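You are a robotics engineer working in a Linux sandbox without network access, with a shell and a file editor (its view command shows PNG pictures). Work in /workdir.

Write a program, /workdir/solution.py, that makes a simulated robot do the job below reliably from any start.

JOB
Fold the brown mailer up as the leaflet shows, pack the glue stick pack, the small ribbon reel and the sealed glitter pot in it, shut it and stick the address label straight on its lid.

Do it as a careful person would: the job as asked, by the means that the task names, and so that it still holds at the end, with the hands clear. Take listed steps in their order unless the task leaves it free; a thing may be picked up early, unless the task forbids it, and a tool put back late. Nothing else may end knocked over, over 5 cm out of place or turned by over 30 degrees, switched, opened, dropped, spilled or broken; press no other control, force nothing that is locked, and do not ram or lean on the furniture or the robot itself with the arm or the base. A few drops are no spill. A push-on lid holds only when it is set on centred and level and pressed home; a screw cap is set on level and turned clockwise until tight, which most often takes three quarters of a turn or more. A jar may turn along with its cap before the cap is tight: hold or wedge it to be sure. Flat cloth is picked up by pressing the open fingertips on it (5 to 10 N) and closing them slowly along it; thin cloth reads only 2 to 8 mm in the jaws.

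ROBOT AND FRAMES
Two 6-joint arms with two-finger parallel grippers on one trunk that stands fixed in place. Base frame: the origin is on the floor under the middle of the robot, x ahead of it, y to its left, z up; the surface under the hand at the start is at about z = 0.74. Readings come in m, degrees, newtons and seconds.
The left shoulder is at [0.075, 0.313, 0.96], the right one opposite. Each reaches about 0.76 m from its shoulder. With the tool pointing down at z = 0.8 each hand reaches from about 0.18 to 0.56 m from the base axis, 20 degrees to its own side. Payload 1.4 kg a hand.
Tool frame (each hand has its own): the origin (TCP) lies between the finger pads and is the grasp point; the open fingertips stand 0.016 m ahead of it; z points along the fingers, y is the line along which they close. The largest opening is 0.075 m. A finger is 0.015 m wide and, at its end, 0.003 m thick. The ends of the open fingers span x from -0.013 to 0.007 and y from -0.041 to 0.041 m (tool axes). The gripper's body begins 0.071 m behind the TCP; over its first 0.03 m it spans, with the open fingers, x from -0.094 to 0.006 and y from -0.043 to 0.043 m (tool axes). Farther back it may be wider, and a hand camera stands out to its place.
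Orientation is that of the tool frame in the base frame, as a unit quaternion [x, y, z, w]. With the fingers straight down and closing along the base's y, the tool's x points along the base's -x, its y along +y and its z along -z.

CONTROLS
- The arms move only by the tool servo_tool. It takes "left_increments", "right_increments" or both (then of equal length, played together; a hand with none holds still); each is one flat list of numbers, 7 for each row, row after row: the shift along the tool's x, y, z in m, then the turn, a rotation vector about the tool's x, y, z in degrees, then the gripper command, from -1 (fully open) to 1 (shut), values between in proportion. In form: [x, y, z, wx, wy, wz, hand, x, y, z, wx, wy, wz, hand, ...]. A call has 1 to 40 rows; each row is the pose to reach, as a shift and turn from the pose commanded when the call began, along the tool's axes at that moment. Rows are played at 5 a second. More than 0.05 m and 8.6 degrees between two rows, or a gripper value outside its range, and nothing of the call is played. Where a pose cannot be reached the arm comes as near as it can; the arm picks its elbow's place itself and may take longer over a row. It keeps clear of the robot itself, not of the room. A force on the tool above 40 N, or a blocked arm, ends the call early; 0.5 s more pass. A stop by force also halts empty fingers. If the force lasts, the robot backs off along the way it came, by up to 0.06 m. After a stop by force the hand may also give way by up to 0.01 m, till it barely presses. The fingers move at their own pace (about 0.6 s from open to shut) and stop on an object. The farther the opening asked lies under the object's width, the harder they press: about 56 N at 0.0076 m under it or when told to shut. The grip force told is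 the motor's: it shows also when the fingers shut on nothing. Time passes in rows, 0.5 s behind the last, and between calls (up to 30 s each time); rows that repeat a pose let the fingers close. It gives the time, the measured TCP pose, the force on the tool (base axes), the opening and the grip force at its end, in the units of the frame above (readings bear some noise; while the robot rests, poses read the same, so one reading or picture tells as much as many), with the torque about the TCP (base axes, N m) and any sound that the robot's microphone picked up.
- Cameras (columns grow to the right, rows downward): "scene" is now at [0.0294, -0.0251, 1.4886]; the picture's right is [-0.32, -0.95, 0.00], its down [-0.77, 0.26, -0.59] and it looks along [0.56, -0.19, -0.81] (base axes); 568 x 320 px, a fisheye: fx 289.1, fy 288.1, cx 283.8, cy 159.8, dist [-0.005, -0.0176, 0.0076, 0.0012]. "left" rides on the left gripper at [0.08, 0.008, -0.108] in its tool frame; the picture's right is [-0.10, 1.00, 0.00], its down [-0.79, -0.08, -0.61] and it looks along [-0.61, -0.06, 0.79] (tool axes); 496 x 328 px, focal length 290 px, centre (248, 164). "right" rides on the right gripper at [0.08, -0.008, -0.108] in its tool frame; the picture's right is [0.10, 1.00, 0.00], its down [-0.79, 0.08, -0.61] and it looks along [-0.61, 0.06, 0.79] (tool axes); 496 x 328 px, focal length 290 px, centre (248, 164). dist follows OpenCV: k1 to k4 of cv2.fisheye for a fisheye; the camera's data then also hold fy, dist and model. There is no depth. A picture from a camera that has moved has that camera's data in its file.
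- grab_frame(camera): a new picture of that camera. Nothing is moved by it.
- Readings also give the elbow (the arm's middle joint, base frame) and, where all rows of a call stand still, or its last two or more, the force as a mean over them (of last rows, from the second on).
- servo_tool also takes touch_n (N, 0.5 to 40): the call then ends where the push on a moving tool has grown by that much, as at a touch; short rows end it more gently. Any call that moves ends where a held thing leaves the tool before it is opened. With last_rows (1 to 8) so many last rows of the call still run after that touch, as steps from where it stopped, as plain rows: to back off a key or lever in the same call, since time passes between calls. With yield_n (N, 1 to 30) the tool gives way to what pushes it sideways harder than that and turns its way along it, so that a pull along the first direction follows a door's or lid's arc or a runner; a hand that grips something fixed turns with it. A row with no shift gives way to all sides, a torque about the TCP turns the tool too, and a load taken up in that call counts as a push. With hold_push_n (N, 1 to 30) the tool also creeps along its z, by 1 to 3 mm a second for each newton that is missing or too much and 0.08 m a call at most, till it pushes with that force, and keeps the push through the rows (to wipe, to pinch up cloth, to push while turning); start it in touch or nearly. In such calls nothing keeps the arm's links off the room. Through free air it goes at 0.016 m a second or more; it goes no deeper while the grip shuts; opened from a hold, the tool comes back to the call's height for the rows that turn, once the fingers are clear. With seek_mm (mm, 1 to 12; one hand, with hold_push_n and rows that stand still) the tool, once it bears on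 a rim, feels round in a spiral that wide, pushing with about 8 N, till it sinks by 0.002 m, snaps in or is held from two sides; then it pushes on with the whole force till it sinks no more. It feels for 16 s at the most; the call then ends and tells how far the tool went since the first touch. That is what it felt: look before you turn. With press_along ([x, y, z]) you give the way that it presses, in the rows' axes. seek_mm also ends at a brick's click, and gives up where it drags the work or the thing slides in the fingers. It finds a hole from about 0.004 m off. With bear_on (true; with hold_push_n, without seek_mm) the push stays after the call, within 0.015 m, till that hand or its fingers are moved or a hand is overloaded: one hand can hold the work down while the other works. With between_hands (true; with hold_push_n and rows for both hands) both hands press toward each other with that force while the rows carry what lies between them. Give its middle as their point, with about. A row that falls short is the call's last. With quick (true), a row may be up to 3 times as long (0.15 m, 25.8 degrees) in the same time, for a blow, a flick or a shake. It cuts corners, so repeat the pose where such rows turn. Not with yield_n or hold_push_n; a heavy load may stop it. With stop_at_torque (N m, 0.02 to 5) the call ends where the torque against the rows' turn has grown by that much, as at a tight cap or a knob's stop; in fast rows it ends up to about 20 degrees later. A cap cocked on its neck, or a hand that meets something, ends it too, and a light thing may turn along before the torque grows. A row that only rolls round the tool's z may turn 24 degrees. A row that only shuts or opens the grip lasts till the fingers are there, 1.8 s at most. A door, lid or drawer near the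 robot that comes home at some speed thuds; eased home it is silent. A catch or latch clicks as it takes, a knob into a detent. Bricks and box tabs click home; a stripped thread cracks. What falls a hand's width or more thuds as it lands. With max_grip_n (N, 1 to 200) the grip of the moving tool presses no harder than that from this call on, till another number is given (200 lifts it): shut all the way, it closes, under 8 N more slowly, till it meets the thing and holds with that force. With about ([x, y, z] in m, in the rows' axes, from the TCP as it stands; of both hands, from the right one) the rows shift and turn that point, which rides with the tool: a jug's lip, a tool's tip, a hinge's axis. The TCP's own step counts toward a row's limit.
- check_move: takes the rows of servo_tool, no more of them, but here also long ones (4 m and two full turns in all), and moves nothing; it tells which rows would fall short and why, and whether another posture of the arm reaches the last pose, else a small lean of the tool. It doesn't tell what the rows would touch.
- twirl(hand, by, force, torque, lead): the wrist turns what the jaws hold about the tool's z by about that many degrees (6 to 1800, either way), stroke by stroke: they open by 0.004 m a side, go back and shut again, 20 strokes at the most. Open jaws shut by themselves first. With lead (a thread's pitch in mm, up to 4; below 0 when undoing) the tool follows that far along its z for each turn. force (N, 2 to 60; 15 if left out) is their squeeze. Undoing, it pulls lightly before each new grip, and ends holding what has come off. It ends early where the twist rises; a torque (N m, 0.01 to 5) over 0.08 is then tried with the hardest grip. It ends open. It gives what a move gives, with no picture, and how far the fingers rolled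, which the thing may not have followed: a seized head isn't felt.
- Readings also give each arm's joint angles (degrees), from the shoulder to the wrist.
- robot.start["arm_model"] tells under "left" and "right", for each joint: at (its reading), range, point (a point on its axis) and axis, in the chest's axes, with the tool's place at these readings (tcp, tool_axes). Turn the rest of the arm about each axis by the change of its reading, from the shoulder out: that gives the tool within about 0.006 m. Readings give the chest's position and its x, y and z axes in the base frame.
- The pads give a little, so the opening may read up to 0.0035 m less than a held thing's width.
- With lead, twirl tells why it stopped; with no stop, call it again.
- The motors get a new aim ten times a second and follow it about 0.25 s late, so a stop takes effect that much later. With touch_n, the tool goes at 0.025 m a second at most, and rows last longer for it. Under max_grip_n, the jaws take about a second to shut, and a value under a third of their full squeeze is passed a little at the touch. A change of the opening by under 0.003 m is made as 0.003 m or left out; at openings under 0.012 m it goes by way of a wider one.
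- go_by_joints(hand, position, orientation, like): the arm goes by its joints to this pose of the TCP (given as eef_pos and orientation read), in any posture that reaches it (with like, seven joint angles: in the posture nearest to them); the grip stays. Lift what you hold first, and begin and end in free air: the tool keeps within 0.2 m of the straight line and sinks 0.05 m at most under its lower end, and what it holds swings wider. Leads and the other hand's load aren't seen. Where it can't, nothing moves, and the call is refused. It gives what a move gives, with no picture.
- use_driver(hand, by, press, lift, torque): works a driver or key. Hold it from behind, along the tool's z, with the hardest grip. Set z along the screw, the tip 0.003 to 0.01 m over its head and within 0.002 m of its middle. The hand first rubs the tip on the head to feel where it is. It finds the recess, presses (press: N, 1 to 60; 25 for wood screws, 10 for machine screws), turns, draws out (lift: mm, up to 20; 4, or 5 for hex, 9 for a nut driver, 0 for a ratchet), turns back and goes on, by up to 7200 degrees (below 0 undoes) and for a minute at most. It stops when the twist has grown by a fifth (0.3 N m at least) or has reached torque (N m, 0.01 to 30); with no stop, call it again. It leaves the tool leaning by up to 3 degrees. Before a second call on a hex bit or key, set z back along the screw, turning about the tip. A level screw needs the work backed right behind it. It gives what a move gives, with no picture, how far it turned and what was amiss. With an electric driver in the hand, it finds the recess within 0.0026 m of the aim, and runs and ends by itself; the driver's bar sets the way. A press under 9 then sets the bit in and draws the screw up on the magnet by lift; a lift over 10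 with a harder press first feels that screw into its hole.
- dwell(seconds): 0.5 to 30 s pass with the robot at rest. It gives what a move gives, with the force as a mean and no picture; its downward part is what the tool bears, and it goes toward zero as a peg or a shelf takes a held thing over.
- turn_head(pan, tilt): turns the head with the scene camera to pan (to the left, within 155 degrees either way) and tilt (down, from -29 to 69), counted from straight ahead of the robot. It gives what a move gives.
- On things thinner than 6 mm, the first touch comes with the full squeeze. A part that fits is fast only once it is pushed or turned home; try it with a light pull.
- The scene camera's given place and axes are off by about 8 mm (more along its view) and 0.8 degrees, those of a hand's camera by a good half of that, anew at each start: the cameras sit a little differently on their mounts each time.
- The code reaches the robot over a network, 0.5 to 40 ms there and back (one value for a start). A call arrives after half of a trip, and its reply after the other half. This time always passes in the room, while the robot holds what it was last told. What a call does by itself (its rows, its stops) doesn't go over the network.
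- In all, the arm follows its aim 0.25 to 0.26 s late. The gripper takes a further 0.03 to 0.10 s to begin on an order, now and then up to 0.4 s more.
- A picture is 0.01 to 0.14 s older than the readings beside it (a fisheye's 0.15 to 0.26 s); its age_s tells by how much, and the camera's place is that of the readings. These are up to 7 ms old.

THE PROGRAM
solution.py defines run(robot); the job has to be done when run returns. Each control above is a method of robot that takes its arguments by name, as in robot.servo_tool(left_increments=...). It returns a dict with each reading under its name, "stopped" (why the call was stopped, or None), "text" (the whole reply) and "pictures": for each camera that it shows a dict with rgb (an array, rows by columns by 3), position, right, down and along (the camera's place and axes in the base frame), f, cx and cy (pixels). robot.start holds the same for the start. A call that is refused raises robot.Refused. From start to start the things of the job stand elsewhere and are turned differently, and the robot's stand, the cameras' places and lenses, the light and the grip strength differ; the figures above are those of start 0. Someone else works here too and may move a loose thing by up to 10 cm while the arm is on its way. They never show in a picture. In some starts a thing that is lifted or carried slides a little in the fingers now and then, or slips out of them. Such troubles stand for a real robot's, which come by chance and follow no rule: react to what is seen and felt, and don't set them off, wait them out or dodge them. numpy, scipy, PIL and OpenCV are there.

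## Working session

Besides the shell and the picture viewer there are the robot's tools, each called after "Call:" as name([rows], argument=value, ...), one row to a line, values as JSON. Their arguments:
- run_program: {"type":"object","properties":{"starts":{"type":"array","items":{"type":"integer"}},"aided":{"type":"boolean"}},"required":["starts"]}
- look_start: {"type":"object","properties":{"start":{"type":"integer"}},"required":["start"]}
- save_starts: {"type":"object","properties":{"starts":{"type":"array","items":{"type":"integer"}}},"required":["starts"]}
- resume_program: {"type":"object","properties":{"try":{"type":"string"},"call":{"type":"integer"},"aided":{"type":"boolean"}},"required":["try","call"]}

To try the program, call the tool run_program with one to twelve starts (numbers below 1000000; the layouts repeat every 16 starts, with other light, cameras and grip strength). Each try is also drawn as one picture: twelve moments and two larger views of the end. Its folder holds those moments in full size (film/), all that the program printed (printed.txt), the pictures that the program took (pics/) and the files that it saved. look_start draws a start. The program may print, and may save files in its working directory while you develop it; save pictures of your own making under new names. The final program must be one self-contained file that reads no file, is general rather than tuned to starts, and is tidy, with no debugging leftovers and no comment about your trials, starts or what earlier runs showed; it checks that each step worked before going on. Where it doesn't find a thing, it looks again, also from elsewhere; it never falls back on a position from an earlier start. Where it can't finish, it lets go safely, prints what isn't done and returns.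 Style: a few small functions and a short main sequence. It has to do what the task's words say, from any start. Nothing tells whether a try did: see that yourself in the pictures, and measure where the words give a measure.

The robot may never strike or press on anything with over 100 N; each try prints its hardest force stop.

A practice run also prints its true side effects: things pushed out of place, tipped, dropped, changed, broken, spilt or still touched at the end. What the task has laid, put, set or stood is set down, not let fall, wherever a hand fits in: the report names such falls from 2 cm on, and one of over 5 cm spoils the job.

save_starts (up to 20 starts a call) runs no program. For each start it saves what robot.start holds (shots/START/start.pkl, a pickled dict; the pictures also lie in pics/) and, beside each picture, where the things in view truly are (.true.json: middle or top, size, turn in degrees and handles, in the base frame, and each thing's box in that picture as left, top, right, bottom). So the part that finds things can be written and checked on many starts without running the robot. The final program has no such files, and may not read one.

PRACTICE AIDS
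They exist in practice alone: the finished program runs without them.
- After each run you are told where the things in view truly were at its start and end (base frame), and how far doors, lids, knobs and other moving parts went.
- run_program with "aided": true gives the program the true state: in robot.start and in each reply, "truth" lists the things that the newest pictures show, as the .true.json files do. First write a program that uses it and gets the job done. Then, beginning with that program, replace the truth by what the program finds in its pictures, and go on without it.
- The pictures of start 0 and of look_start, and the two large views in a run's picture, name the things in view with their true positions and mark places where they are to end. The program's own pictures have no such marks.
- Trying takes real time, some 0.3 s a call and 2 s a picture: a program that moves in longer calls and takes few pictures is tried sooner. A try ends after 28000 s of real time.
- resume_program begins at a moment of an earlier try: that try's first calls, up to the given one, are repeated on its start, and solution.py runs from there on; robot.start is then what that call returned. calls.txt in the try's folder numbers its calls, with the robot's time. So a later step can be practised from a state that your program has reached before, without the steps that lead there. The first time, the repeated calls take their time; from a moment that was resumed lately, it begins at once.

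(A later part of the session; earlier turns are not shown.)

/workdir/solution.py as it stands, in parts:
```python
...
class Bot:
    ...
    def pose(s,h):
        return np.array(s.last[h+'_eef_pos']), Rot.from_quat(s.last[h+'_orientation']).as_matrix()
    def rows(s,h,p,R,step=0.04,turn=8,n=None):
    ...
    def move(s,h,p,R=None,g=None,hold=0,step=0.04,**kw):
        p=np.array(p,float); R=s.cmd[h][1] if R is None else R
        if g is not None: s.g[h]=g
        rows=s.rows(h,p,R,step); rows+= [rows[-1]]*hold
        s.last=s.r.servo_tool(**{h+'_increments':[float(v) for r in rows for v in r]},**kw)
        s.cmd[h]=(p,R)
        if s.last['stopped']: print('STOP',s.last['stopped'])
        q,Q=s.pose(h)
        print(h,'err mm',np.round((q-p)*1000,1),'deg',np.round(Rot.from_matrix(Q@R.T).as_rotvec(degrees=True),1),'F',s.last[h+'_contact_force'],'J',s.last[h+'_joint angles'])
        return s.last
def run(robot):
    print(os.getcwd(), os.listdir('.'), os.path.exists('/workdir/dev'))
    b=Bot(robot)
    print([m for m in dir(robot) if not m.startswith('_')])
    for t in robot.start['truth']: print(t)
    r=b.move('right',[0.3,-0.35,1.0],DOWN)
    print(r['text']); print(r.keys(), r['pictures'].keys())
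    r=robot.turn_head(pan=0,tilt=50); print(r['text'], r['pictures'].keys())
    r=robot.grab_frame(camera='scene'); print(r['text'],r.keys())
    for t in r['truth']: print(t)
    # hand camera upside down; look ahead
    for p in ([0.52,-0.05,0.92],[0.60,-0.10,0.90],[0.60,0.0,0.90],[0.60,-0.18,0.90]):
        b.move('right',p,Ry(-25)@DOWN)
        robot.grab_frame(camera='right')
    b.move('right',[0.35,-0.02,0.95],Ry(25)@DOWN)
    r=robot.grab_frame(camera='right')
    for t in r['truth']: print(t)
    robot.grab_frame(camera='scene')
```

View /workdir/runs/003_start9/film.png

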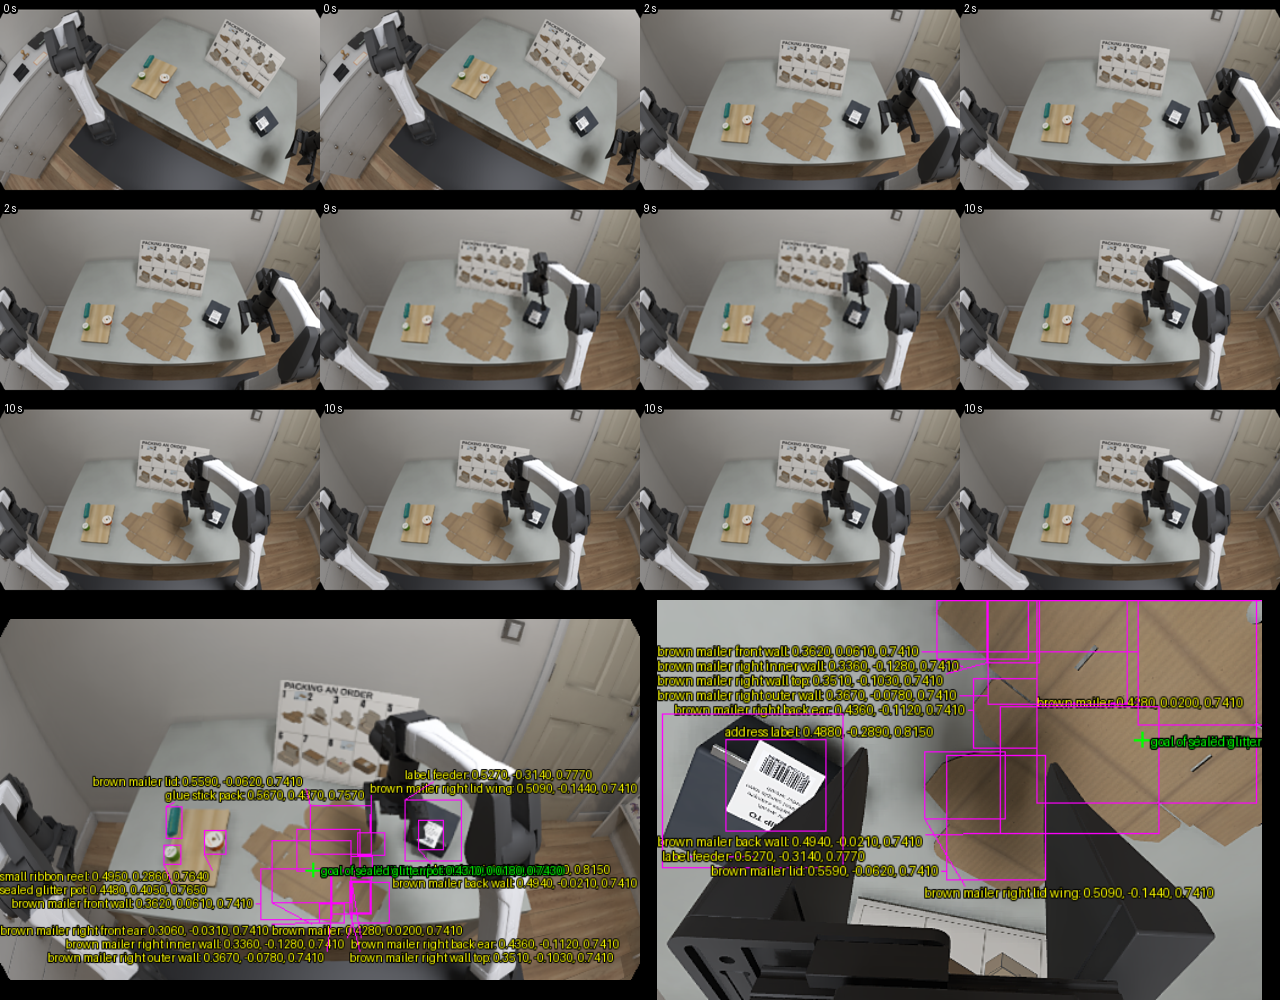

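```bash
cd /workdir; python3 -c "
import cv2,numpy as np
ims=[cv2.resize(cv2.imread(f'runs/003_start9/pics/{n}_right.png')[::-1,::-1],None,fx=1.6,fy=1.6,interpolation=cv2.INTER_CUBIC) for n in ['005','007','009','012']]
cv2.imwrite('v/a.png',np.vstack([np.hstack(ims[:2]),np.hstack(ims[2:])]))
"; grep "^{'name" runs/003_start9/printed.txt | awk -F"'" '{print $4}' | sort | uniq -c
```

```text
      3 address label
      3 brown mailer
      1 brown mailer back wall
      1 brown mailer front wall
      3 brown mailer inside
      1 brown mailer lid
      3 brown mailer right back ear
      3 brown mailer right front ear
      3 brown mailer right inner wall
      3 brown mailer right lid wing
      3 brown mailer right outer wall
      3 brown mailer right wall top
      3 glue stick pack
      3 label feeder
      2 order parts board
      3 sealed glitter pot
      3 small ribbon reel
```

View /workdir/v/a.png

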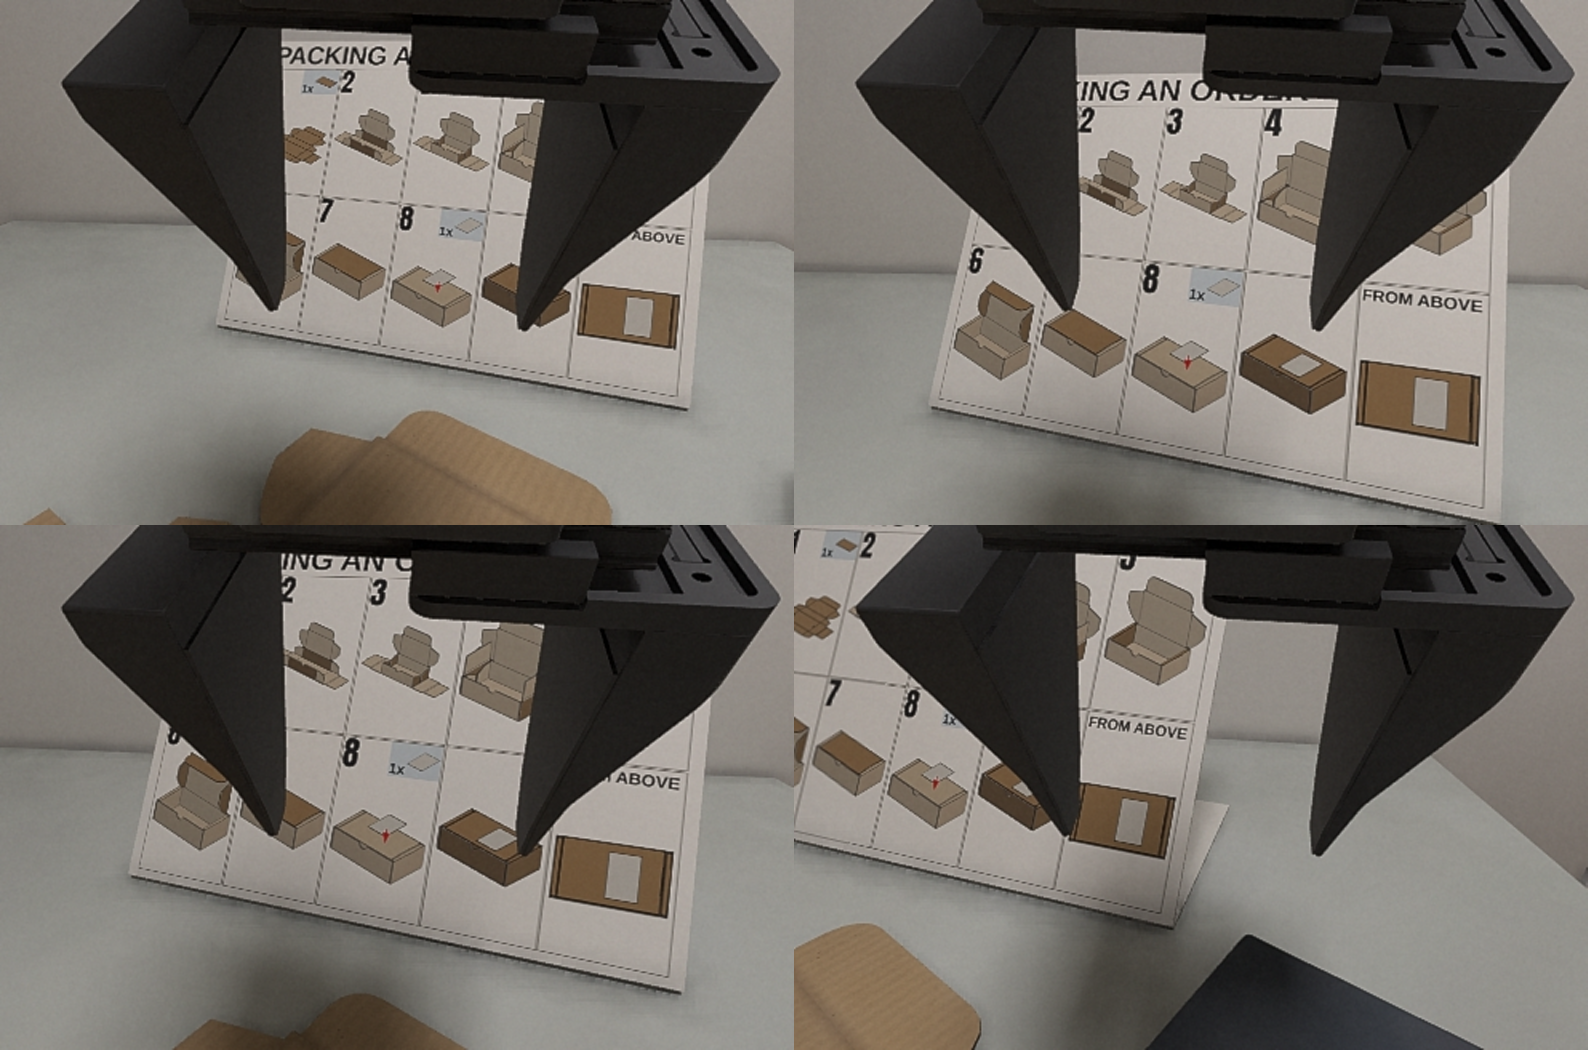

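```bash
cd /workdir; pip list 2>/dev/null | head -40; which gcc g++ cc; python3 - <<'EOF'
import pickle, numpy as np
from scipy.spatial.transform import Rotation as Rot
np.set_printoptions(precision=4,suppress=True)
# bring the model to a canonical configuration
for s in (0,1,5):
  m=pickle.load(open(f'shots/{s}/start.pkl','rb'))['arm_model']
  for h in ('left','right'):
    a=m[h]; P=np.array(a['point']); A=np.array(a['axis']); tcp=np.array(a['tcp']); T=np.array(a['tool_axes']).T
    q=np.array([0,0,0,90,90,90,0.])
    for i in range(7):
        if i==2: continue
        R=Rot.from_rotvec(A[i]/np.linalg.norm(A[i])*np.radians(q[i]-a['at'][i])).as_matrix()
        for j in range(i+1,7):
            P[j]=P[i]+R@(P[j]-P[i]); A[j]=R@A[j]
        tcp=P[i]+R@(tcp-P[i]); T=R@T
    print(s,h); 
    if s==0: print(np.hstack([P,A]))
    print(tcp,T.T.ravel())
EOF
python3 -c "
import cv2,numpy as np
a=cv2.imread('runs/003_start9/pics/007_right.png')[::-1,::-1]
b=cv2.imread('runs/003_start9/pics/012_right.png')[::-1,::-1]
cv2.imwrite('v/a.png',np.hstack([cv2.resize(a[60:290,80:450],None,fx=3.5,fy=3.5,interpolation=cv2.INTER_CUBIC),cv2.resize(b[0:230,160:260],None,fx=3.5,fy=3.5,interpolation=cv2.INTER_CUBIC)]))"
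```

```text
0 left
[[ 0.06    0.3    -0.0409  0.      0.     -1.    ]
 [ 0.08    0.3     0.      0.0001  1.      0.    ]
 [ 0.08    0.3     0.      0.      0.      0.    ]
 [ 0.08    0.3     0.264   0.0001  1.     -0.    ]
 [ 0.325   0.2999  0.324   0.0001  1.     -0.    ]
 [ 0.3645  0.3     0.25    1.     -0.0001  0.    ]
 [ 0.325   0.3     0.2147 -0.     -0.0001  1.    ]]
[0.281  0.3    0.0837] [-1.     -0.      0.     -0.      1.      0.0001  0.      0.0001 -1.    ]
0 right
[[ 0.06   -0.3    -0.0409  0.      0.      1.    ]
 [ 0.08   -0.3     0.     -0.0001  1.      0.    ]
 [ 0.08   -0.3     0.      0.      0.      0.    ]
 [ 0.08   -0.3     0.264  -0.0001  1.      0.    ]
 [ 0.325  -0.3     0.324  -0.0001  1.      0.    ]
 [ 0.3645 -0.3     0.25   -1.0001 -0.0001  0.0001]
 [ 0.325  -0.3     0.2146 -0.     -0.0001 -1.    ]]
[ 0.281  -0.3     0.0836] [-1.     -0.0001  0.     -0.0002  1.     -0.0001 -0.     -0.0001 -1.    ]
1 left
[0.281  0.3    0.0837] [-1.     -0.      0.     -0.      1.      0.0001 -0.      0.0001 -1.    ]
1 right
[ 0.2809 -0.2999  0.0837] [-1.      0.      0.0001  0.      1.      0.     -0.      0.     -1.    ]
5 left
[0.2811 0.3    0.0837] [-1.     -0.0001 -0.0001 -0.0001  1.      0.0001  0.0001  0.0001 -1.    ]
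5 right
[ 0.281  -0.3     0.0837] [-1.      0.0001 -0.      0.0001  1.      0.      0.      0.     -1.    ]which: no gcc in (/usr/local/sbin:/usr/local/bin:/usr/sbin:/usr/bin:/sbin:/bin)
which: no g++ in (/usr/local/sbin:/usr/local/bin:/usr/sbin:/usr/bin:/sbin:/bin)
which: no cc in (/usr/local/sbin:/usr/local/bin:/usr/sbin:/usr/bin:/sbin:/bin)
```

View /workdir/v/a.png

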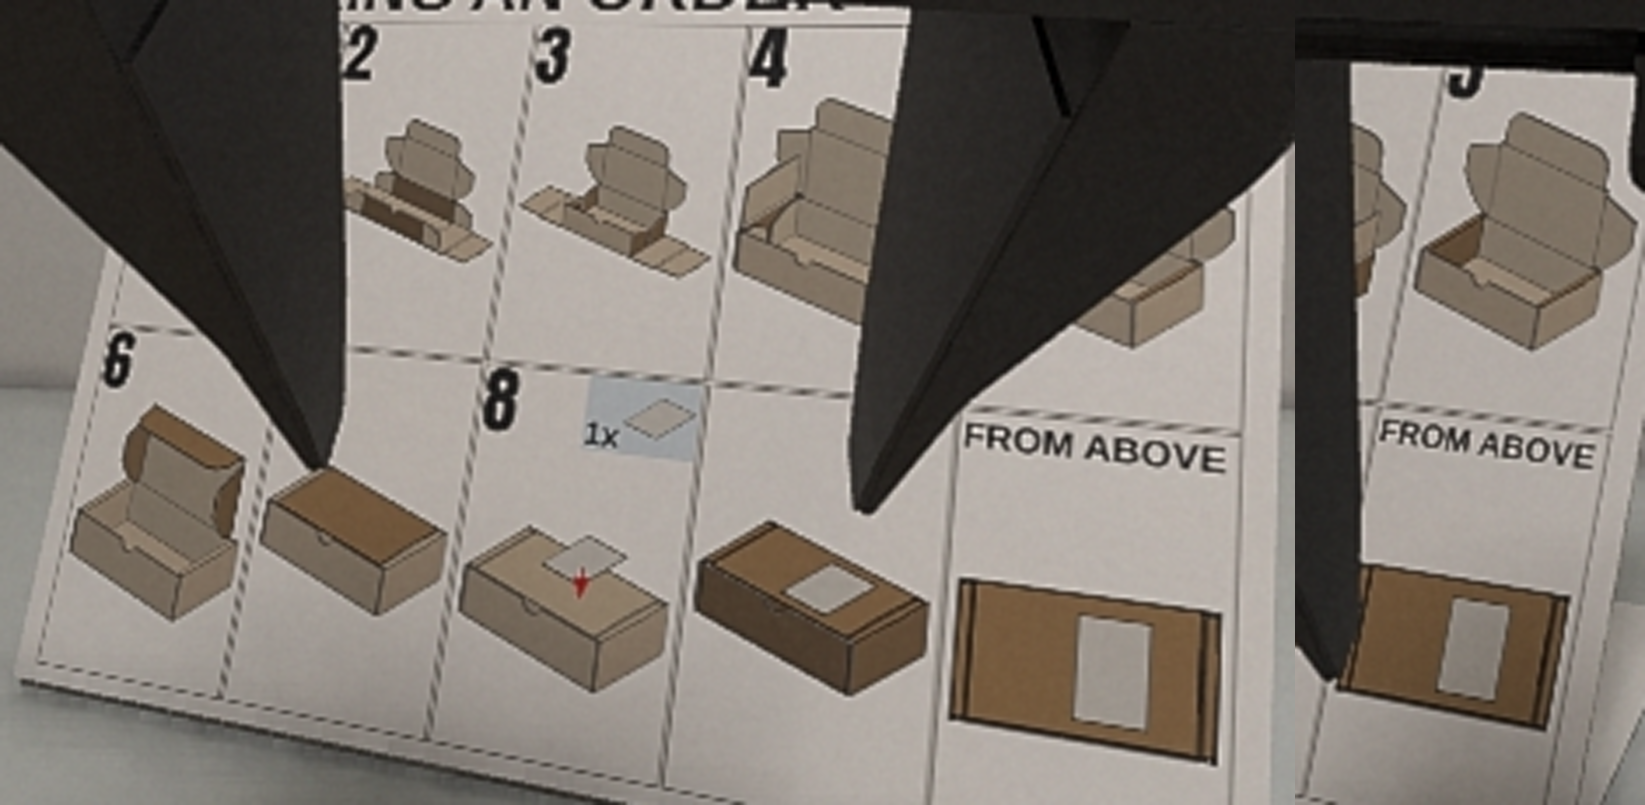

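```bash
cd /workdir && cat > dev/core.py <<'EOF'
import numpy as np, cv2
from scipy.spatial.transform import Rotation as Rot

SIDE = {'left': 1, 'right': -1}
DOWN = np.diag([-1., 1, -1])
X, Y, Z = np.eye(3)

def unit(v):
    v = np.asarray(v, float)
    return v / np.linalg.norm(v)

def turn(axis, degrees):
    return Rot.from_rotvec(unit(axis) * np.radians(degrees)).as_matrix()

def frame(z, x):
    z = unit(z)
    x = unit(np.asarray(x, float) - z * (z @ x))
    return np.column_stack([x, np.cross(z, x), z])

LIMITS = np.array([[-148, 173], [-88, 118], [2, 175], [-88, 88], [2, 178], [-118, 118]], float)

def joints(hand, p, R):
    """Joint angles for a tool pose, and the least distance to a limit in degrees."""
    s = SIDE[hand]
    wrist = p - 0.1663 * R[:, 2] - 0.044 * R[:, 0] - [0.06, 0.3 * s, 0.96]
    swing = np.degrees(np.arctan2(wrist[1], wrist[0]))
    pitch, yaw, roll = Rot.from_matrix(turn(Z, -swing) @ R @ DOWN).as_euler('YXZ', degrees=True)
    r = np.hypot(wrist[0], wrist[1]) - 0.02 + 0.074 * np.sin(np.radians(pitch))
    h = wrist[2] + 0.074 * np.cos(np.radians(pitch))
    a, b, d = 0.264, 0.2522, np.hypot(r, h)
    if d >= a + b:
        return None, -1000 * (d - a - b) - 10
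    bend = np.degrees(np.arccos(np.clip((d * d - a * a - b * b) / (2 * a * b), -1, 1)))
    upper = np.degrees(np.arctan2(r, h) - np.arccos(np.clip((d * d + a * a - b * b) / (2 * a * d), -1, 1)))
    elbow = bend + 13.76
    q = np.array([-s * swing, upper, elbow, 180 + pitch - upper - elbow, 90 + s * yaw, s * roll])
    return q, min(np.min(q - LIMITS[:, 0]), np.min(LIMITS[:, 1] - q), bend - 10)
EOF
cat > dev/exp.py <<'EOF'
import os, pickle, json
np.set_printoptions(precision=4, suppress=True, linewidth=200)
def short(n): return n.replace('brown mailer ','').replace('right','R').replace('left','L').replace(' wall','').replace(' ','')
class Bot:
    def __init__(s, robot):
        s.r=robot; s.last=robot.start; s.T={}; s.note(robot.start); s.shots=[]
        s.cmd={h:s.pose(h) for h in SIDE}
        s.g={h:float(np.clip(1-2*s.last[h+'_grip_width']/0.075,-1,1)) for h in SIDE}
        for h in SIDE:
            if s.g[h]<-0.95: s.g[h]=-1
            if s.g[h]>0.95: s.g[h]=1
    def note(s,r):
        s.seen=[t['name'] for t in r.get('truth',[])]
        for t in r.get('truth',[]): s.T[t['name']]=t
    def pose(s,h):
        return np.array(s.last[h+'_eef_pos']), Rot.from_quat(s.last[h+'_orientation']).as_matrix()
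    def force(s,h): return np.array(s.last[h+'_contact_force'])
    def angles(s):
        m=s.T.get('brown mailer',{})
        return f"box {m.get('centre')} {m.get('yaw')} t{m.get('tilt')} "+' '.join(f"{short(n)}={s.T[n]['now']:.0f}" for n in sorted(s.seen) if 'now' in s.T[n] and abs(s.T[n]['now'])>0.6)
    def box(s):
        t=s.T['brown mailer']; return np.array([*t['centre'][:2],0.74]), turn(Z,t['yaw'])
    def shot(s,c='scene',tag=''):
        r=s.r.grab_frame(camera=c); s.note(r)
        s.shots.append(dict(cam=c,tag=tag,pic=r['pictures'][c],truth=dict(s.T),read={k:v for k,v in s.last.items() if k not in('pictures','truth','text')}))
        pickle.dump(s.shots,open('shots.pkl','wb'))
        return r['pictures'][c]
    def play(s,paths,step=0.04,deg=8,hold=0,tag='',quiet=False,**kw):
        """paths: hand -> list of (p,R[,g]) waypoints, all equally long"""
        rows={h:[] for h in paths}; cur={h:(*s.cmd[h],s.g[h]) for h in paths}
        for k in range(len(next(iter(paths.values())))):
            n=1; seg={}
            for h,pa in paths.items():
                w=pa[k]; p=cur[h][0] if w[0] is None else np.array(w[0],float); R=cur[h][1] if w[1] is None else w[1]; g=w[2] if len(w)>2 and w[2] is not None else cur[h][2]
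                rv=Rot.from_matrix(cur[h][1].T@R).as_rotvec()
                n=max(n,int(np.ceil(np.linalg.norm(p-cur[h][0])/step-1e-6)),int(np.ceil(np.degrees(np.linalg.norm(rv))/deg-1e-6))); seg[h]=(p,R,g,rv)
            for h,(p,R,g,rv) in seg.items():
                p0,R0,g0=cur[h]
                rows[h]+=[(p0+(p-p0)*i/n,R0@Rot.from_rotvec(rv*i/n).as_matrix(),g0+(g-g0)*i/n) for i in range(1,n+1)]
                cur[h]=(p,R,g)
        for h in rows:
            rows[h]+=[rows[h][-1]]*hold
            m=min(joints(h,p,R)[1] for p,R,g in rows[h])
            if m<0: print('!! margin',h,round(m,1))
        N=len(next(iter(rows.values())))
        for i in range(0,N,40):
            a={}
            for h in rows:
                p0,R0=s.cmd[h]
                a[h+'_increments']=[float(v) for p,R,g in rows[h][i:i+40] for v in (*(R0.T@(p-p0)),*Rot.from_matrix(R0.T@R).as_rotvec(degrees=True),g)]
            s.last=s.r.servo_tool(**a,**kw); s.note(s.last)
            for h in rows:
                e=rows[h][i:i+40][-1]; s.cmd[h]=e[:2]; s.g[h]=e[2]
            extra=[l for l in s.last['text'].split('\n') if not l.startswith(('left_','right_','time_s','chest','head','left joints','right joints'))]
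            if extra: print('   >>',' | '.join(extra)[:400])
            if s.last['stopped'] or 'hold_push_n' in kw:
                for h in rows: s.cmd[h]=s.pose(h)
                if s.last['stopped']: break
        if not quiet: s.show(tag,paths)
        return s.last
    def show(s,tag,hands=SIDE):
        o=f"[{tag}] t={s.last['time_s']}"
        for h in hands:
            q,Q=s.pose(h); p,R=s.cmd[h]
            o+=f" {h[0]}: p{q} e{np.round((q-p)*1000,1)} d{np.round(Rot.from_matrix(Q@R.T).as_rotvec(degrees=True),1)} F{s.force(h)} w{s.last[h+'_grip_width']}"
        print(o,'|',s.angles())
    def move(s,h,p,R=None,g=None,**kw): return s.play({h:[(p,R,g)]},**kw)
EOF
cat > mk.sh <<'EOF'
#!/bin/bash
cd /workdir; cat dev/core.py dev/exp.py "$@" > solution.py
EOF
chmod +x mk.sh
python3 - <<'EOF'
import sys,pickle; sys.path.insert(0,'dev')
from core import *
np.set_printoptions(precision=1,suppress=True)
for s in (0,1):
    d=pickle.load(open(f'shots/{s}/start.pkl','rb'))
    for h in SIDE: print(joints(h,np.array(d[h+'_eef_pos']),Rot.from_quat(d[h+'_orientation']).as_matrix()),d[h+'_joint angles'])
print(joints('right',np.array([.518,-.05,.92]),turn(Y,-25)@DOWN))
for y in (-.12,-.05,0,.05):
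  for x in (.25,.3,.35,.4,.45):
    print(x,y,joints('right',np.array([x,y,.756]),DOWN))
EOF
cat > dev/e1.py <<'EOF'
def run(robot):
    b=Bot(robot)
    robot.turn_head(pan=0,tilt=58)
    # view of the left gripper from the right camera
    b.play({'left':[([0.36,0.10,0.93],frame([0.3,-0.5,-1],[-1,0,0]),1)],'right':[([0.30,-0.2,1.0],DOWN)]},tag='a')
    b.shot('scene'); b.shot('left')
    b.play({'left':[([0.36,0.05,0.90],DOWN,1)],'right':[([0.36,-0.10,0.93],frame([0,1,-0.8],[0,-1,-1]))]},tag='b')
    b.shot('scene'); b.shot('right')
    b.play({'left':[([0.36,0.05,0.90],turn(Z,-80)@DOWN,1)]},tag='c')
    b.shot('scene'); b.shot('right')
    b.play({'left':[([0.36,0.05,0.90],turn(Z,-80)@DOWN,-1)]},tag='c',hold=3)
    b.shot('scene'); b.shot('right')
EOF
./mk.sh dev/e1.py; python3 - <<'EOF'
import sys; sys.path.insert(0,'/workdir/dev')
from core import *
for h,p,R in [('left',[0.36,0.10,0.93],frame([0.3,-0.5,-1],[-1,0,0])),('left',[0.36,0.05,0.90],DOWN),('right',[0.36,-0.10,0.93],frame([0,1,-0.8],[0,-1,-1])),('left',[0.36,0.05,0.90],turn(Z,-80)@DOWN)]: print(joints(h,np.array(p),R))
EOF
```

```text
(array([-40.9,  23.4,  81.4,  74.6,  90.8, -40.7]), np.float64(13.37106263973648)) [-40.9, 23.4, 0.0, 81.4, 74.6, 90.7, -40.8]
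(array([43.1, 15.4, 82. , 81.9, 90.2, 43. ]), np.float64(6.106215473248511)) [43.1, 15.4, 0.0, 82.0, 81.9, 90.2, 43.0]
(array([-26.2,   5.8,  89.9,  83.6,  90.7, -26.3]), np.float64(4.366212117332054)) [-26.3, 5.8, 0.0, 89.9, 83.6, 90.7, -26.2]
(array([-40.1,   4. ,  94.3,  80.8,  90.7, -40.3]), np.float64(7.154828093651602)) [-40.1, 4.0, 0.0, 94.2, 80.9, 90.7, -40.2]
(array([ 30.3,  48.1,  50.8,  59.2, 102.3,  27.9]), np.float64(27.028764324721365))
0.25 -0.12 (array([ 37.6,  27.1, 128.7,  24.2,  90. ,  37.6]), np.float64(46.259224058360076))
0.3 -0.12 (array([ 32.4,  33.2, 117.7,  29.2,  90. ,  32.4]), np.float64(57.345531753698495))
0.35 -0.12 (array([ 28.3,  40. , 105. ,  35.1,  90. ,  28.3]), np.float64(52.93344501883581))
0.4 -0.12 (array([25.1, 47.7, 90.2, 42.1, 90. , 25.1]), np.float64(45.85807285998219))
0.45 -0.12 (array([22.5, 57.1, 71.9, 51.1, 90. , 22.5]), np.float64(36.921076382338754))
0.25 -0.05 (array([ 46.9,  34.1, 115.9,  30. ,  90. ,  46.9]), np.float64(58.03218621869962))
0.3 -0.05 (array([ 41.4,  39.8, 105.3,  34.9,  90. ,  41.4]), np.float64(53.08727468628571))
0.35 -0.05 (array([36.8, 46.4, 92.6, 41. , 90. , 36.8]), np.float64(47.03212259742968))
0.4 -0.05 (array([33.1, 54.5, 77. , 48.6, 90. , 33.1]), np.float64(39.42908733400344))
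0.45 -0.05 (array([29.9, 65.3, 55.6, 59.1, 90. , 29.9]), np.float64(28.853012409894973))
0.25 0 (array([ 52. ,  40.1, 104.6,  35.2,  90. ,  52. ]), np.float64(52.77950935828271))
0.3 0 (array([46.6, 45.7, 94. , 40.3, 90. , 46.6]), np.float64(47.71342387913897))
0.35 0 (array([41.9, 52.5, 80.8, 46.7, 90. , 41.9]), np.float64(41.29343735679194))
0.4 0 (array([38. , 61.4, 63.3, 55.3, 90. , 38. ]), np.float64(32.701096078999385))
0.45 0 (array([34.7, 76.5, 33.1, 70.5, 90. , 34.7]), np.float64(9.311682378255046))
0.25 0.05 (array([56.2, 47.1, 91.3, 41.6, 90. , 56.2]), np.float64(46.38631984432216))
0.3 0.05 (array([50.9, 52.9, 80.1, 47.1, 90. , 50.9]), np.float64(40.94332794041992))
0.35 0.05 (array([46.3, 60.5, 65.1, 54.4, 90. , 46.3]), np.float64(33.60248799462035))
0.4 0.05 (array([42.3, 72.2, 41.7, 66.1, 90. , 42.3]), np.float64(17.986047837040655))
0.45 0.05 (None, np.float64(-32.56887931473106))
(array([ 22.34545025,   6.62625895, 113.56572346,  34.74875453,
        72.4841657 ,  29.83229144]), np.float64(53.25124547189941))
(array([36.00756157, 36.01916979, 75.3118366 , 68.66899362, 90.        ,
       36.00756157]), np.float64(19.331006381787034))
(array([ 18.02628669,   6.80911779, 116.61732752,  35.42625601,
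        42.05179907, -62.48330853]), np.float64(40.05179906883646))
(array([ 43.63606103,  35.97604593,  75.38172663,  68.64222744,
        90.        , -36.36393897]), np.float64(19.35777255733413))
```

Call:
run_program(starts=[14], aided=true)

```text
start 14: the program ran to its end; ended at 11 s after 13 calls; force stops 0; side effects: none; picture: runs/004_start14/film.png
truly, at the start (base frame, m): brown mailer middle [0.38, -0.017, 0.741], turned -87.0 degrees; glue stick pack middle [0.333, 0.278, 0.761], turned 171.0 degrees; brown mailer inside top [0.384, -0.017, 0.743], turned -87.0 degrees; small ribbon reel middle [0.367, 0.35, 0.764], turned -15.0 degrees; sealed glitter pot middle [0.476, 0.353, 0.765], turned -123.0 degrees; address label middle [0.352, -0.329, 0.815], turned -85.0 degrees; brown mailer right front ear middle [0.31, -0.128, 0.741], turned to -0.0 degrees (shut 90.0, open 0.0); brown mailer front wall middle [0.302, -0.022, 0.741], turned to 0.0 degrees (shut 90.0, open 0.0); brown mailer right outer wall middle [0.387, -0.132, 0.741], turned to -0.0 degrees (shut 90.0, open 0.0); brown mailer right wall top middle [0.388, -0.162, 0.741], turned to -0.0 degrees (shut 90.0, open 0.0); brown mailer right inner wall middle [0.39, -0.191, 0.741], turned to -0.0 degrees (shut 90.0, open 0.0); brown mailer right back ear middle [0.463, -0.12, 0.741], turned to 0.0 degrees (shut 90.0, open 0.0); brown mailer back wall middle [0.458, -0.012, 0.741], turned to -0.0 degrees (shut 90.0, open 0.0); brown mailer left front ear middle [0.297, 0.086, 0.741], turned to -0.0 degrees (shut 90.0, open 0.0); brown mailer left outer wall middle [0.373, 0.098, 0.741], turned to -0.0 degrees (shut 90.0, open 0.0); brown mailer left inner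 wall middle [0.37, 0.157, 0.741], turned to -0.0 degrees (shut 90.0, open 0.0)
truly, at the end (base frame, m): brown mailer middle [0.38, -0.017, 0.741], turned -87.0 degrees; glue stick pack middle [0.333, 0.278, 0.761], turned 171.0 degrees; brown mailer inside top [0.384, -0.017, 0.743], turned -87.0 degrees; small ribbon reel middle [0.367, 0.35, 0.764], turned -15.0 degrees; sealed glitter pot middle [0.476, 0.353, 0.765], turned -123.0 degrees; address label middle [0.352, -0.329, 0.815], turned -85.0 degrees; brown mailer left outer wall middle [0.373, 0.098, 0.741], turned to -0.0 degrees (shut 90.0, open 0.0); brown mailer left front ear middle [0.297, 0.086, 0.741], turned to -0.0 degrees (shut 90.0, open 0.0); brown mailer left wall top middle [0.371, 0.128, 0.741], turned to -0.0 degrees (shut 90.0, open 0.0); brown mailer front wall middle [0.302, -0.022, 0.741], turned to 0.0 degrees (shut 90.0, open 0.0); brown mailer left back ear middle [0.45, 0.095, 0.741], turned to 0.0 degrees (shut 90.0, open 0.0); brown mailer left inner wall middle [0.37, 0.157, 0.741], turned to -0.0 degrees (shut 90.0, open 0.0); brown mailer right outer wall middle [0.387, -0.132, 0.741], turned to -0.0 degrees (shut 90.0, open 0.0); brown mailer right front ear middle [0.31, -0.128, 0.741], turned to -0.0 degrees (shut 90.0, open 0.0); brown mailer back wall middle [0.458, -0.012, 0.741], turned to -0.0 degrees (shut 90.0, open 0.0); brown mailer right wall top middle [0.388, -0.162, 0.741], turned to -0.0 degrees (shut 90.0, open 0.0)
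truly, parts that move: brown mailer right front ear turns from 90 (shut) to 0 (open) degrees: -0 at the start, -0 to -0 on the way, -0 at the end; brown mailer front wall turns from 90 (shut) to 0 (open) degrees: 0 at the start, 0 to 0 on the way, 0 at the end; brown mailer right outer wall turns from 90 (shut) to 0 (open) degrees: -0 at the start, -0 to -0 on the way, -0 at the end; brown mailer right wall top turns from 90 (shut) to 0 (open) degrees: -0 at the start, -0 to -0 on the way, -0 at the end; brown mailer right inner wall turns from 90 (shut) to 0 (open) degrees: -0 at the start, -0 to -0 on the way, -0 at the end; brown mailer right back ear turns from 90 (shut) to 0 (open) degrees: 0 at the start, 0 to 0 on the way, 0 at the end; brown mailer back wall turns from 90 (shut) to 0 (open) degrees: -0 at the start, -0 to -0 on the way, -0 at the end; brown mailer left front ear turns from 90 (shut) to 0 (open) degrees: -0 at the start, -0 to -0 on the way, -0 at the end
[a] t=2.6 l: p[0.3606 0.1022 0.928 ] e[ 0.6  2.2 -2. ] d[ 0.4 -0.3 -0.2] F[ 0.9 -0.6  0.9] w0.0 r: p[ 0.3014 -0.1978  0.9998] e[ 1.4  2.2 -0.2] d[ 0.1 -0.3  0. ] F[2.1 1.  1.2] w0.0749 | box [0.38, -0.017, 0.741] -87.0 t0 
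[b] t=6.0 l: p[0.3598 0.0511 0.9008] e[-0.2  1.1  0.8] d[-0.3 -0.1 -0.2] F[-2.   2.5 -0.6] w0.0 r: p[ 0.3591 -0.101   0.9302] e[-0.9 -1.   0.2] d[-0.3 -0.  -0.2] F[3.6 0.8 1.2] w0.0749 | box [0.38, -0.017, 0.741] -87.0 t0 
[c] t=8.6 l: p[0.3605 0.0506 0.8984] e[ 0.5  0.6 -1.6] d[0.2 0.4 0.4] F[ 1.6 -1.   2. ] w0.0 | box [0.38, -0.017, 0.741] -87.0 t0 
[c] t=10.4 l: p[0.3596 0.0516 0.8996] e[-0.4  1.6 -0.4] d[0.4 0.3 0.1] F[-0.4  0.8 -0.1] w0.0744 | box [0.38, -0.017, 0.741] -87.0 t0
```

```bash
cd /workdir; cat > dev/mont.py <<'EOF'
import sys,cv2,numpy as np,glob
# usage: mont.py run cols scale [patterns...]
run=sorted(glob.glob(f'/workdir/runs/{sys.argv[1]}*'))[-1]; cols=int(sys.argv[2]); sc=float(sys.argv[3])
fs=[]
for p in sys.argv[4:] or ['']: fs+=sorted(f for f in glob.glob(f'{run}/pics/*{p}*.png') if p or '/000_' not in f)
ims=[]
for f in fs:
    im=cv2.imread(f)
    if 'scene' in f: im=im[:,110:458] 
    else: im=im[::-1,::-1]
    im=np.clip(255*(im/255.)**0.7,0,255).astype(np.uint8)
    im=cv2.resize(im,None,fx=sc,fy=sc,interpolation=cv2.INTER_CUBIC)
    cv2.putText(im,f.split('/')[-1][:-4],(3,14),0,0.5,(0,255,255),1); ims.append(im)
H=max(i.shape[0] for i in ims)
rows=[np.hstack([np.pad(i,((0,H-i.shape[0]),(0,2),(0,0))) for i in ims[k:k+cols]]) for k in range(0,len(ims),cols)]
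W=max(r.shape[1] for r in rows)
cv2.imwrite('/workdir/v/a.png',np.vstack([np.pad(r,((0,2),(0,W-r.shape[1]),(0,0))) for r in rows])); print(len(ims),[f.split('/')[-1][:-4] for f in fs])
EOF
python3 dev/mont.py 004 4 0.95
```

```text
8 ['003_scene', '004_left', '006_scene', '007_right', '009_scene', '010_right', '012_scene', '013_right']
```

View /workdir/v/a.png

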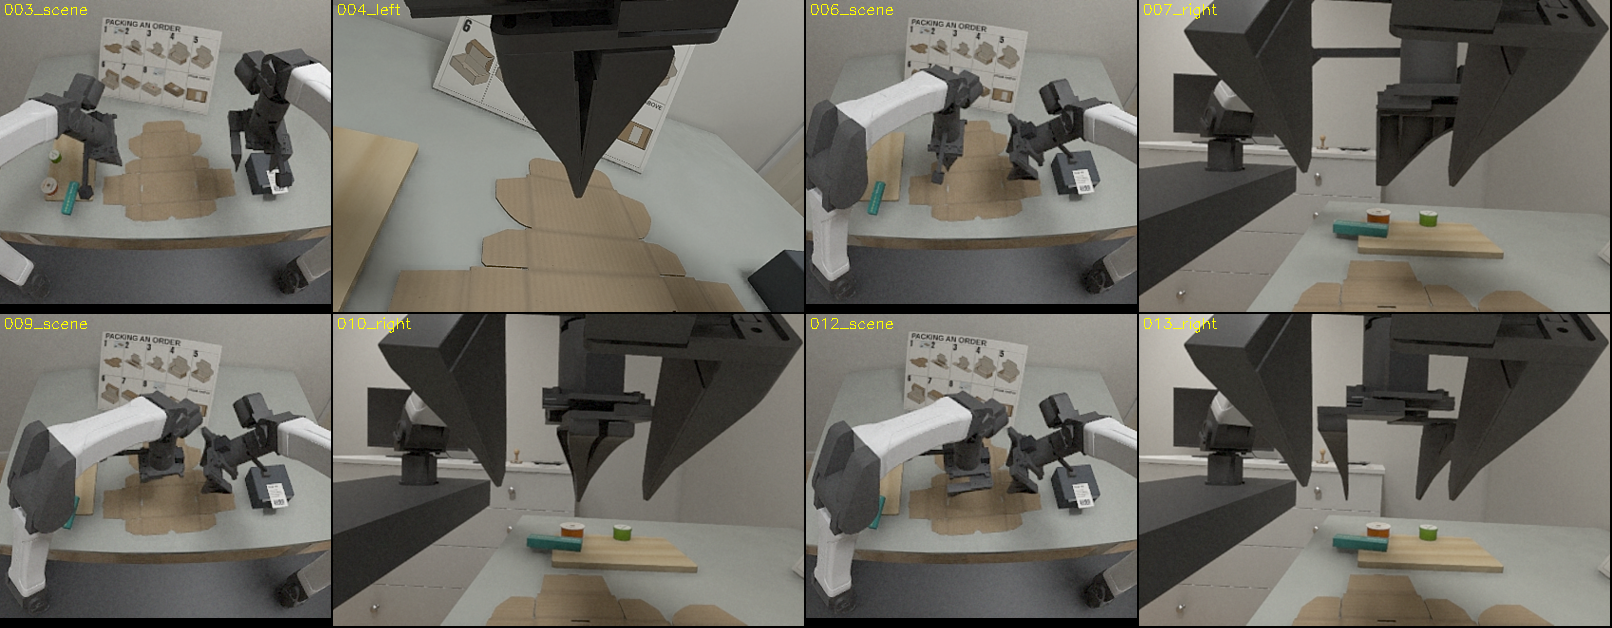

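```bash
cd /workdir; python3 - <<'EOF'
import sys,pickle; sys.path.insert(0,'dev')
from core import *
S=pickle.load(open('runs/004_start14/shots.pkl','rb'))
out=[]
for k,plane in ((3,1),(5,0),(7,0)):
    s=S[k]; c=s['pic']; p=np.array(s['read']['left_eef_pos']); R=Rot.from_quat(s['read']['left_orientation']).as_matrix()
    # rectify on the plane of the tool
    a=np.arange(-0.13,0.13,0.0005) if plane==1 else np.arange(-0.1,0.1,0.0005); z=np.arange(-0.2,0.04,0.0005)
    A,Zz=np.meshgrid(a,z); P=np.zeros(A.shape+(3,)); P[...,0 if plane==1 else 1]=A; P[...,2]=Zz
    W=P@R.T+p-c['position']; d=W@c['along']
    u=c['cx']+c['f']*(W@c['right'])/d; v=c['cy']+c['f']*(W@c['down'])/d
    im=cv2.remap(c['rgb'][...,::-1],u.astype('f4'),v.astype('f4'),cv2.INTER_CUBIC)
    im=np.clip(255*(im/160.)**0.8,0,255).astype(np.uint8)
    for t in np.arange(-0.2,0.04,0.02):
        y=int(round((t+0.2)/0.0005)); im[y,::6]=(0,255,255); cv2.putText(im,f'{t*1000:.0f}',(0,y),0,0.35,(0,0,255))
    for t in np.arange(-0.12,0.13,0.02):
        x=int(round((t-a[0])/0.0005))
        if 0<=x<im.shape[1]: im[::6,x]=(0,255,255); cv2.putText(im,f'{t*1000:.0f}',(x,475),0,0.35,(0,0,255))
    out.append(im)
cv2.imwrite('v/a.png',cv2.resize(np.hstack(out),None,fx=1.25,fy=1.25))
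EOF
```

```text
(no output)
```

View /workdir/v/a.png

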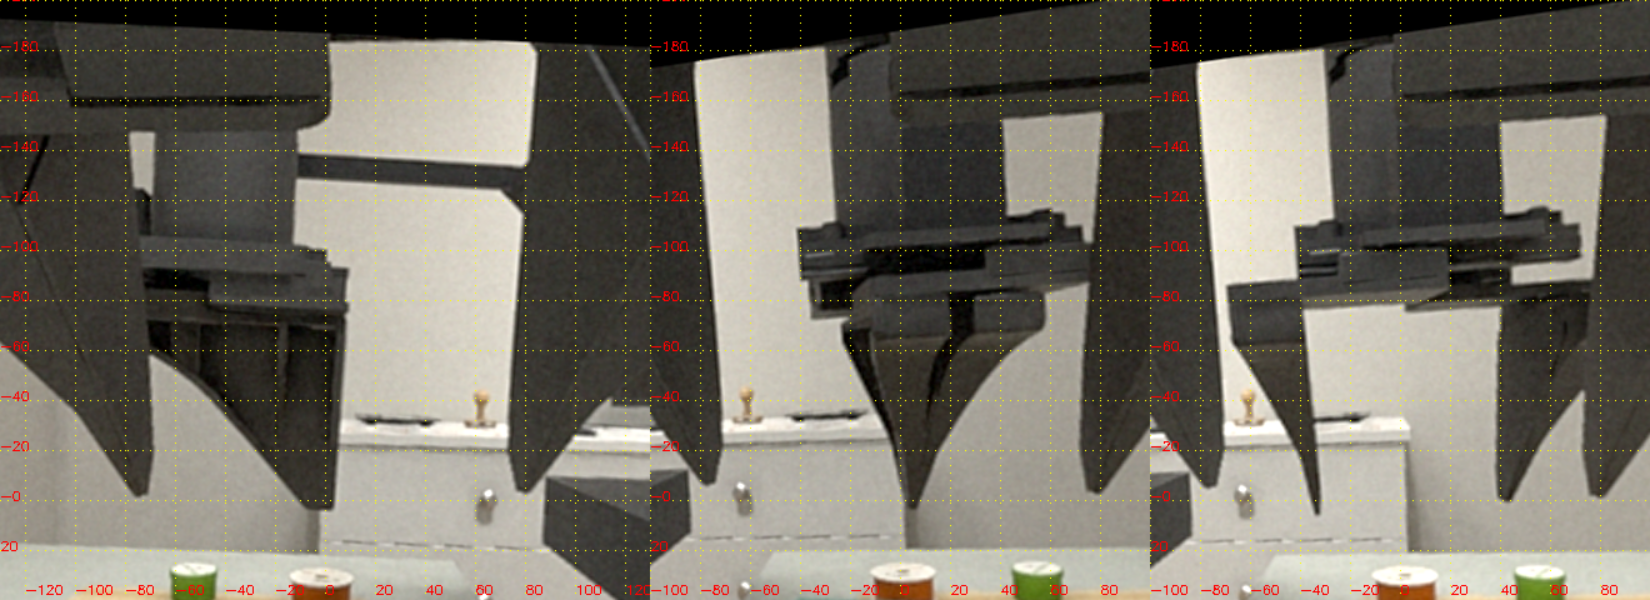

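```bash
cd /workdir
cat > dev/e2.py <<'EOF'
def run(robot):
    b=Bot(robot)
    robot.turn_head(pan=0,tilt=62); b.shot()
    o,B=b.box(); U,V=B[:,0],B[:,1]
    P=lambda u,v,w: o+B@[u,v,w]
    RL=frame(-Z,-V); 
    RL=frame(-Z+0.3*U,-V)
    b.play({'left':[(P(-0.03,0,0.10),frame(-Z,-V),-0.6)],'right':[(P(0.22,0,0.14),frame(-Z,-V),1)]},tag='a')
    b.shot('left'); b.shot('right')
    b.move('left',P(-0.03,0,0.035),tag='above')
    for z in (0.025,0.02,0.015,0.01,0.005,0,-0.005):
        b.move('left',P(-0.03,0,z),tag=f'z{z}',hold=2)
    b.shot('left')
    Rr=frame(-Z-0.35*U,-V)
    tip=lambda q,R: q-0.016*R[:,2]
    b.move('right',tip(P(0.212,0,0.03),Rr),Rr,tag='r above')
    b.shot('right')
    for z in (0.01,0.005,0,-0.005,-0.01):
        b.move('right',tip(P(0.212,0,z),Rr),tag=f'z{z}',hold=2)
    b.shot('right')
    for u in (0.205,0.2,0.195,0.19,0.185):
        b.move('right',tip(P(u,0,-0.006),Rr),tag=f'u{u}',hold=2)
    b.shot('right')
    for a in (0,5,10,15,20,30,40,50):
        r=0.095
        b.move('right',tip(P(0.0885+r*np.cos(np.radians(a)),0,r*np.sin(np.radians(a))),Rr),tag=f'a{a}',hold=1)
        if a in(10,30,50): b.shot('right')
    b.shot()
EOF
./mk.sh dev/e2.py
```

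```text
(no output)
```

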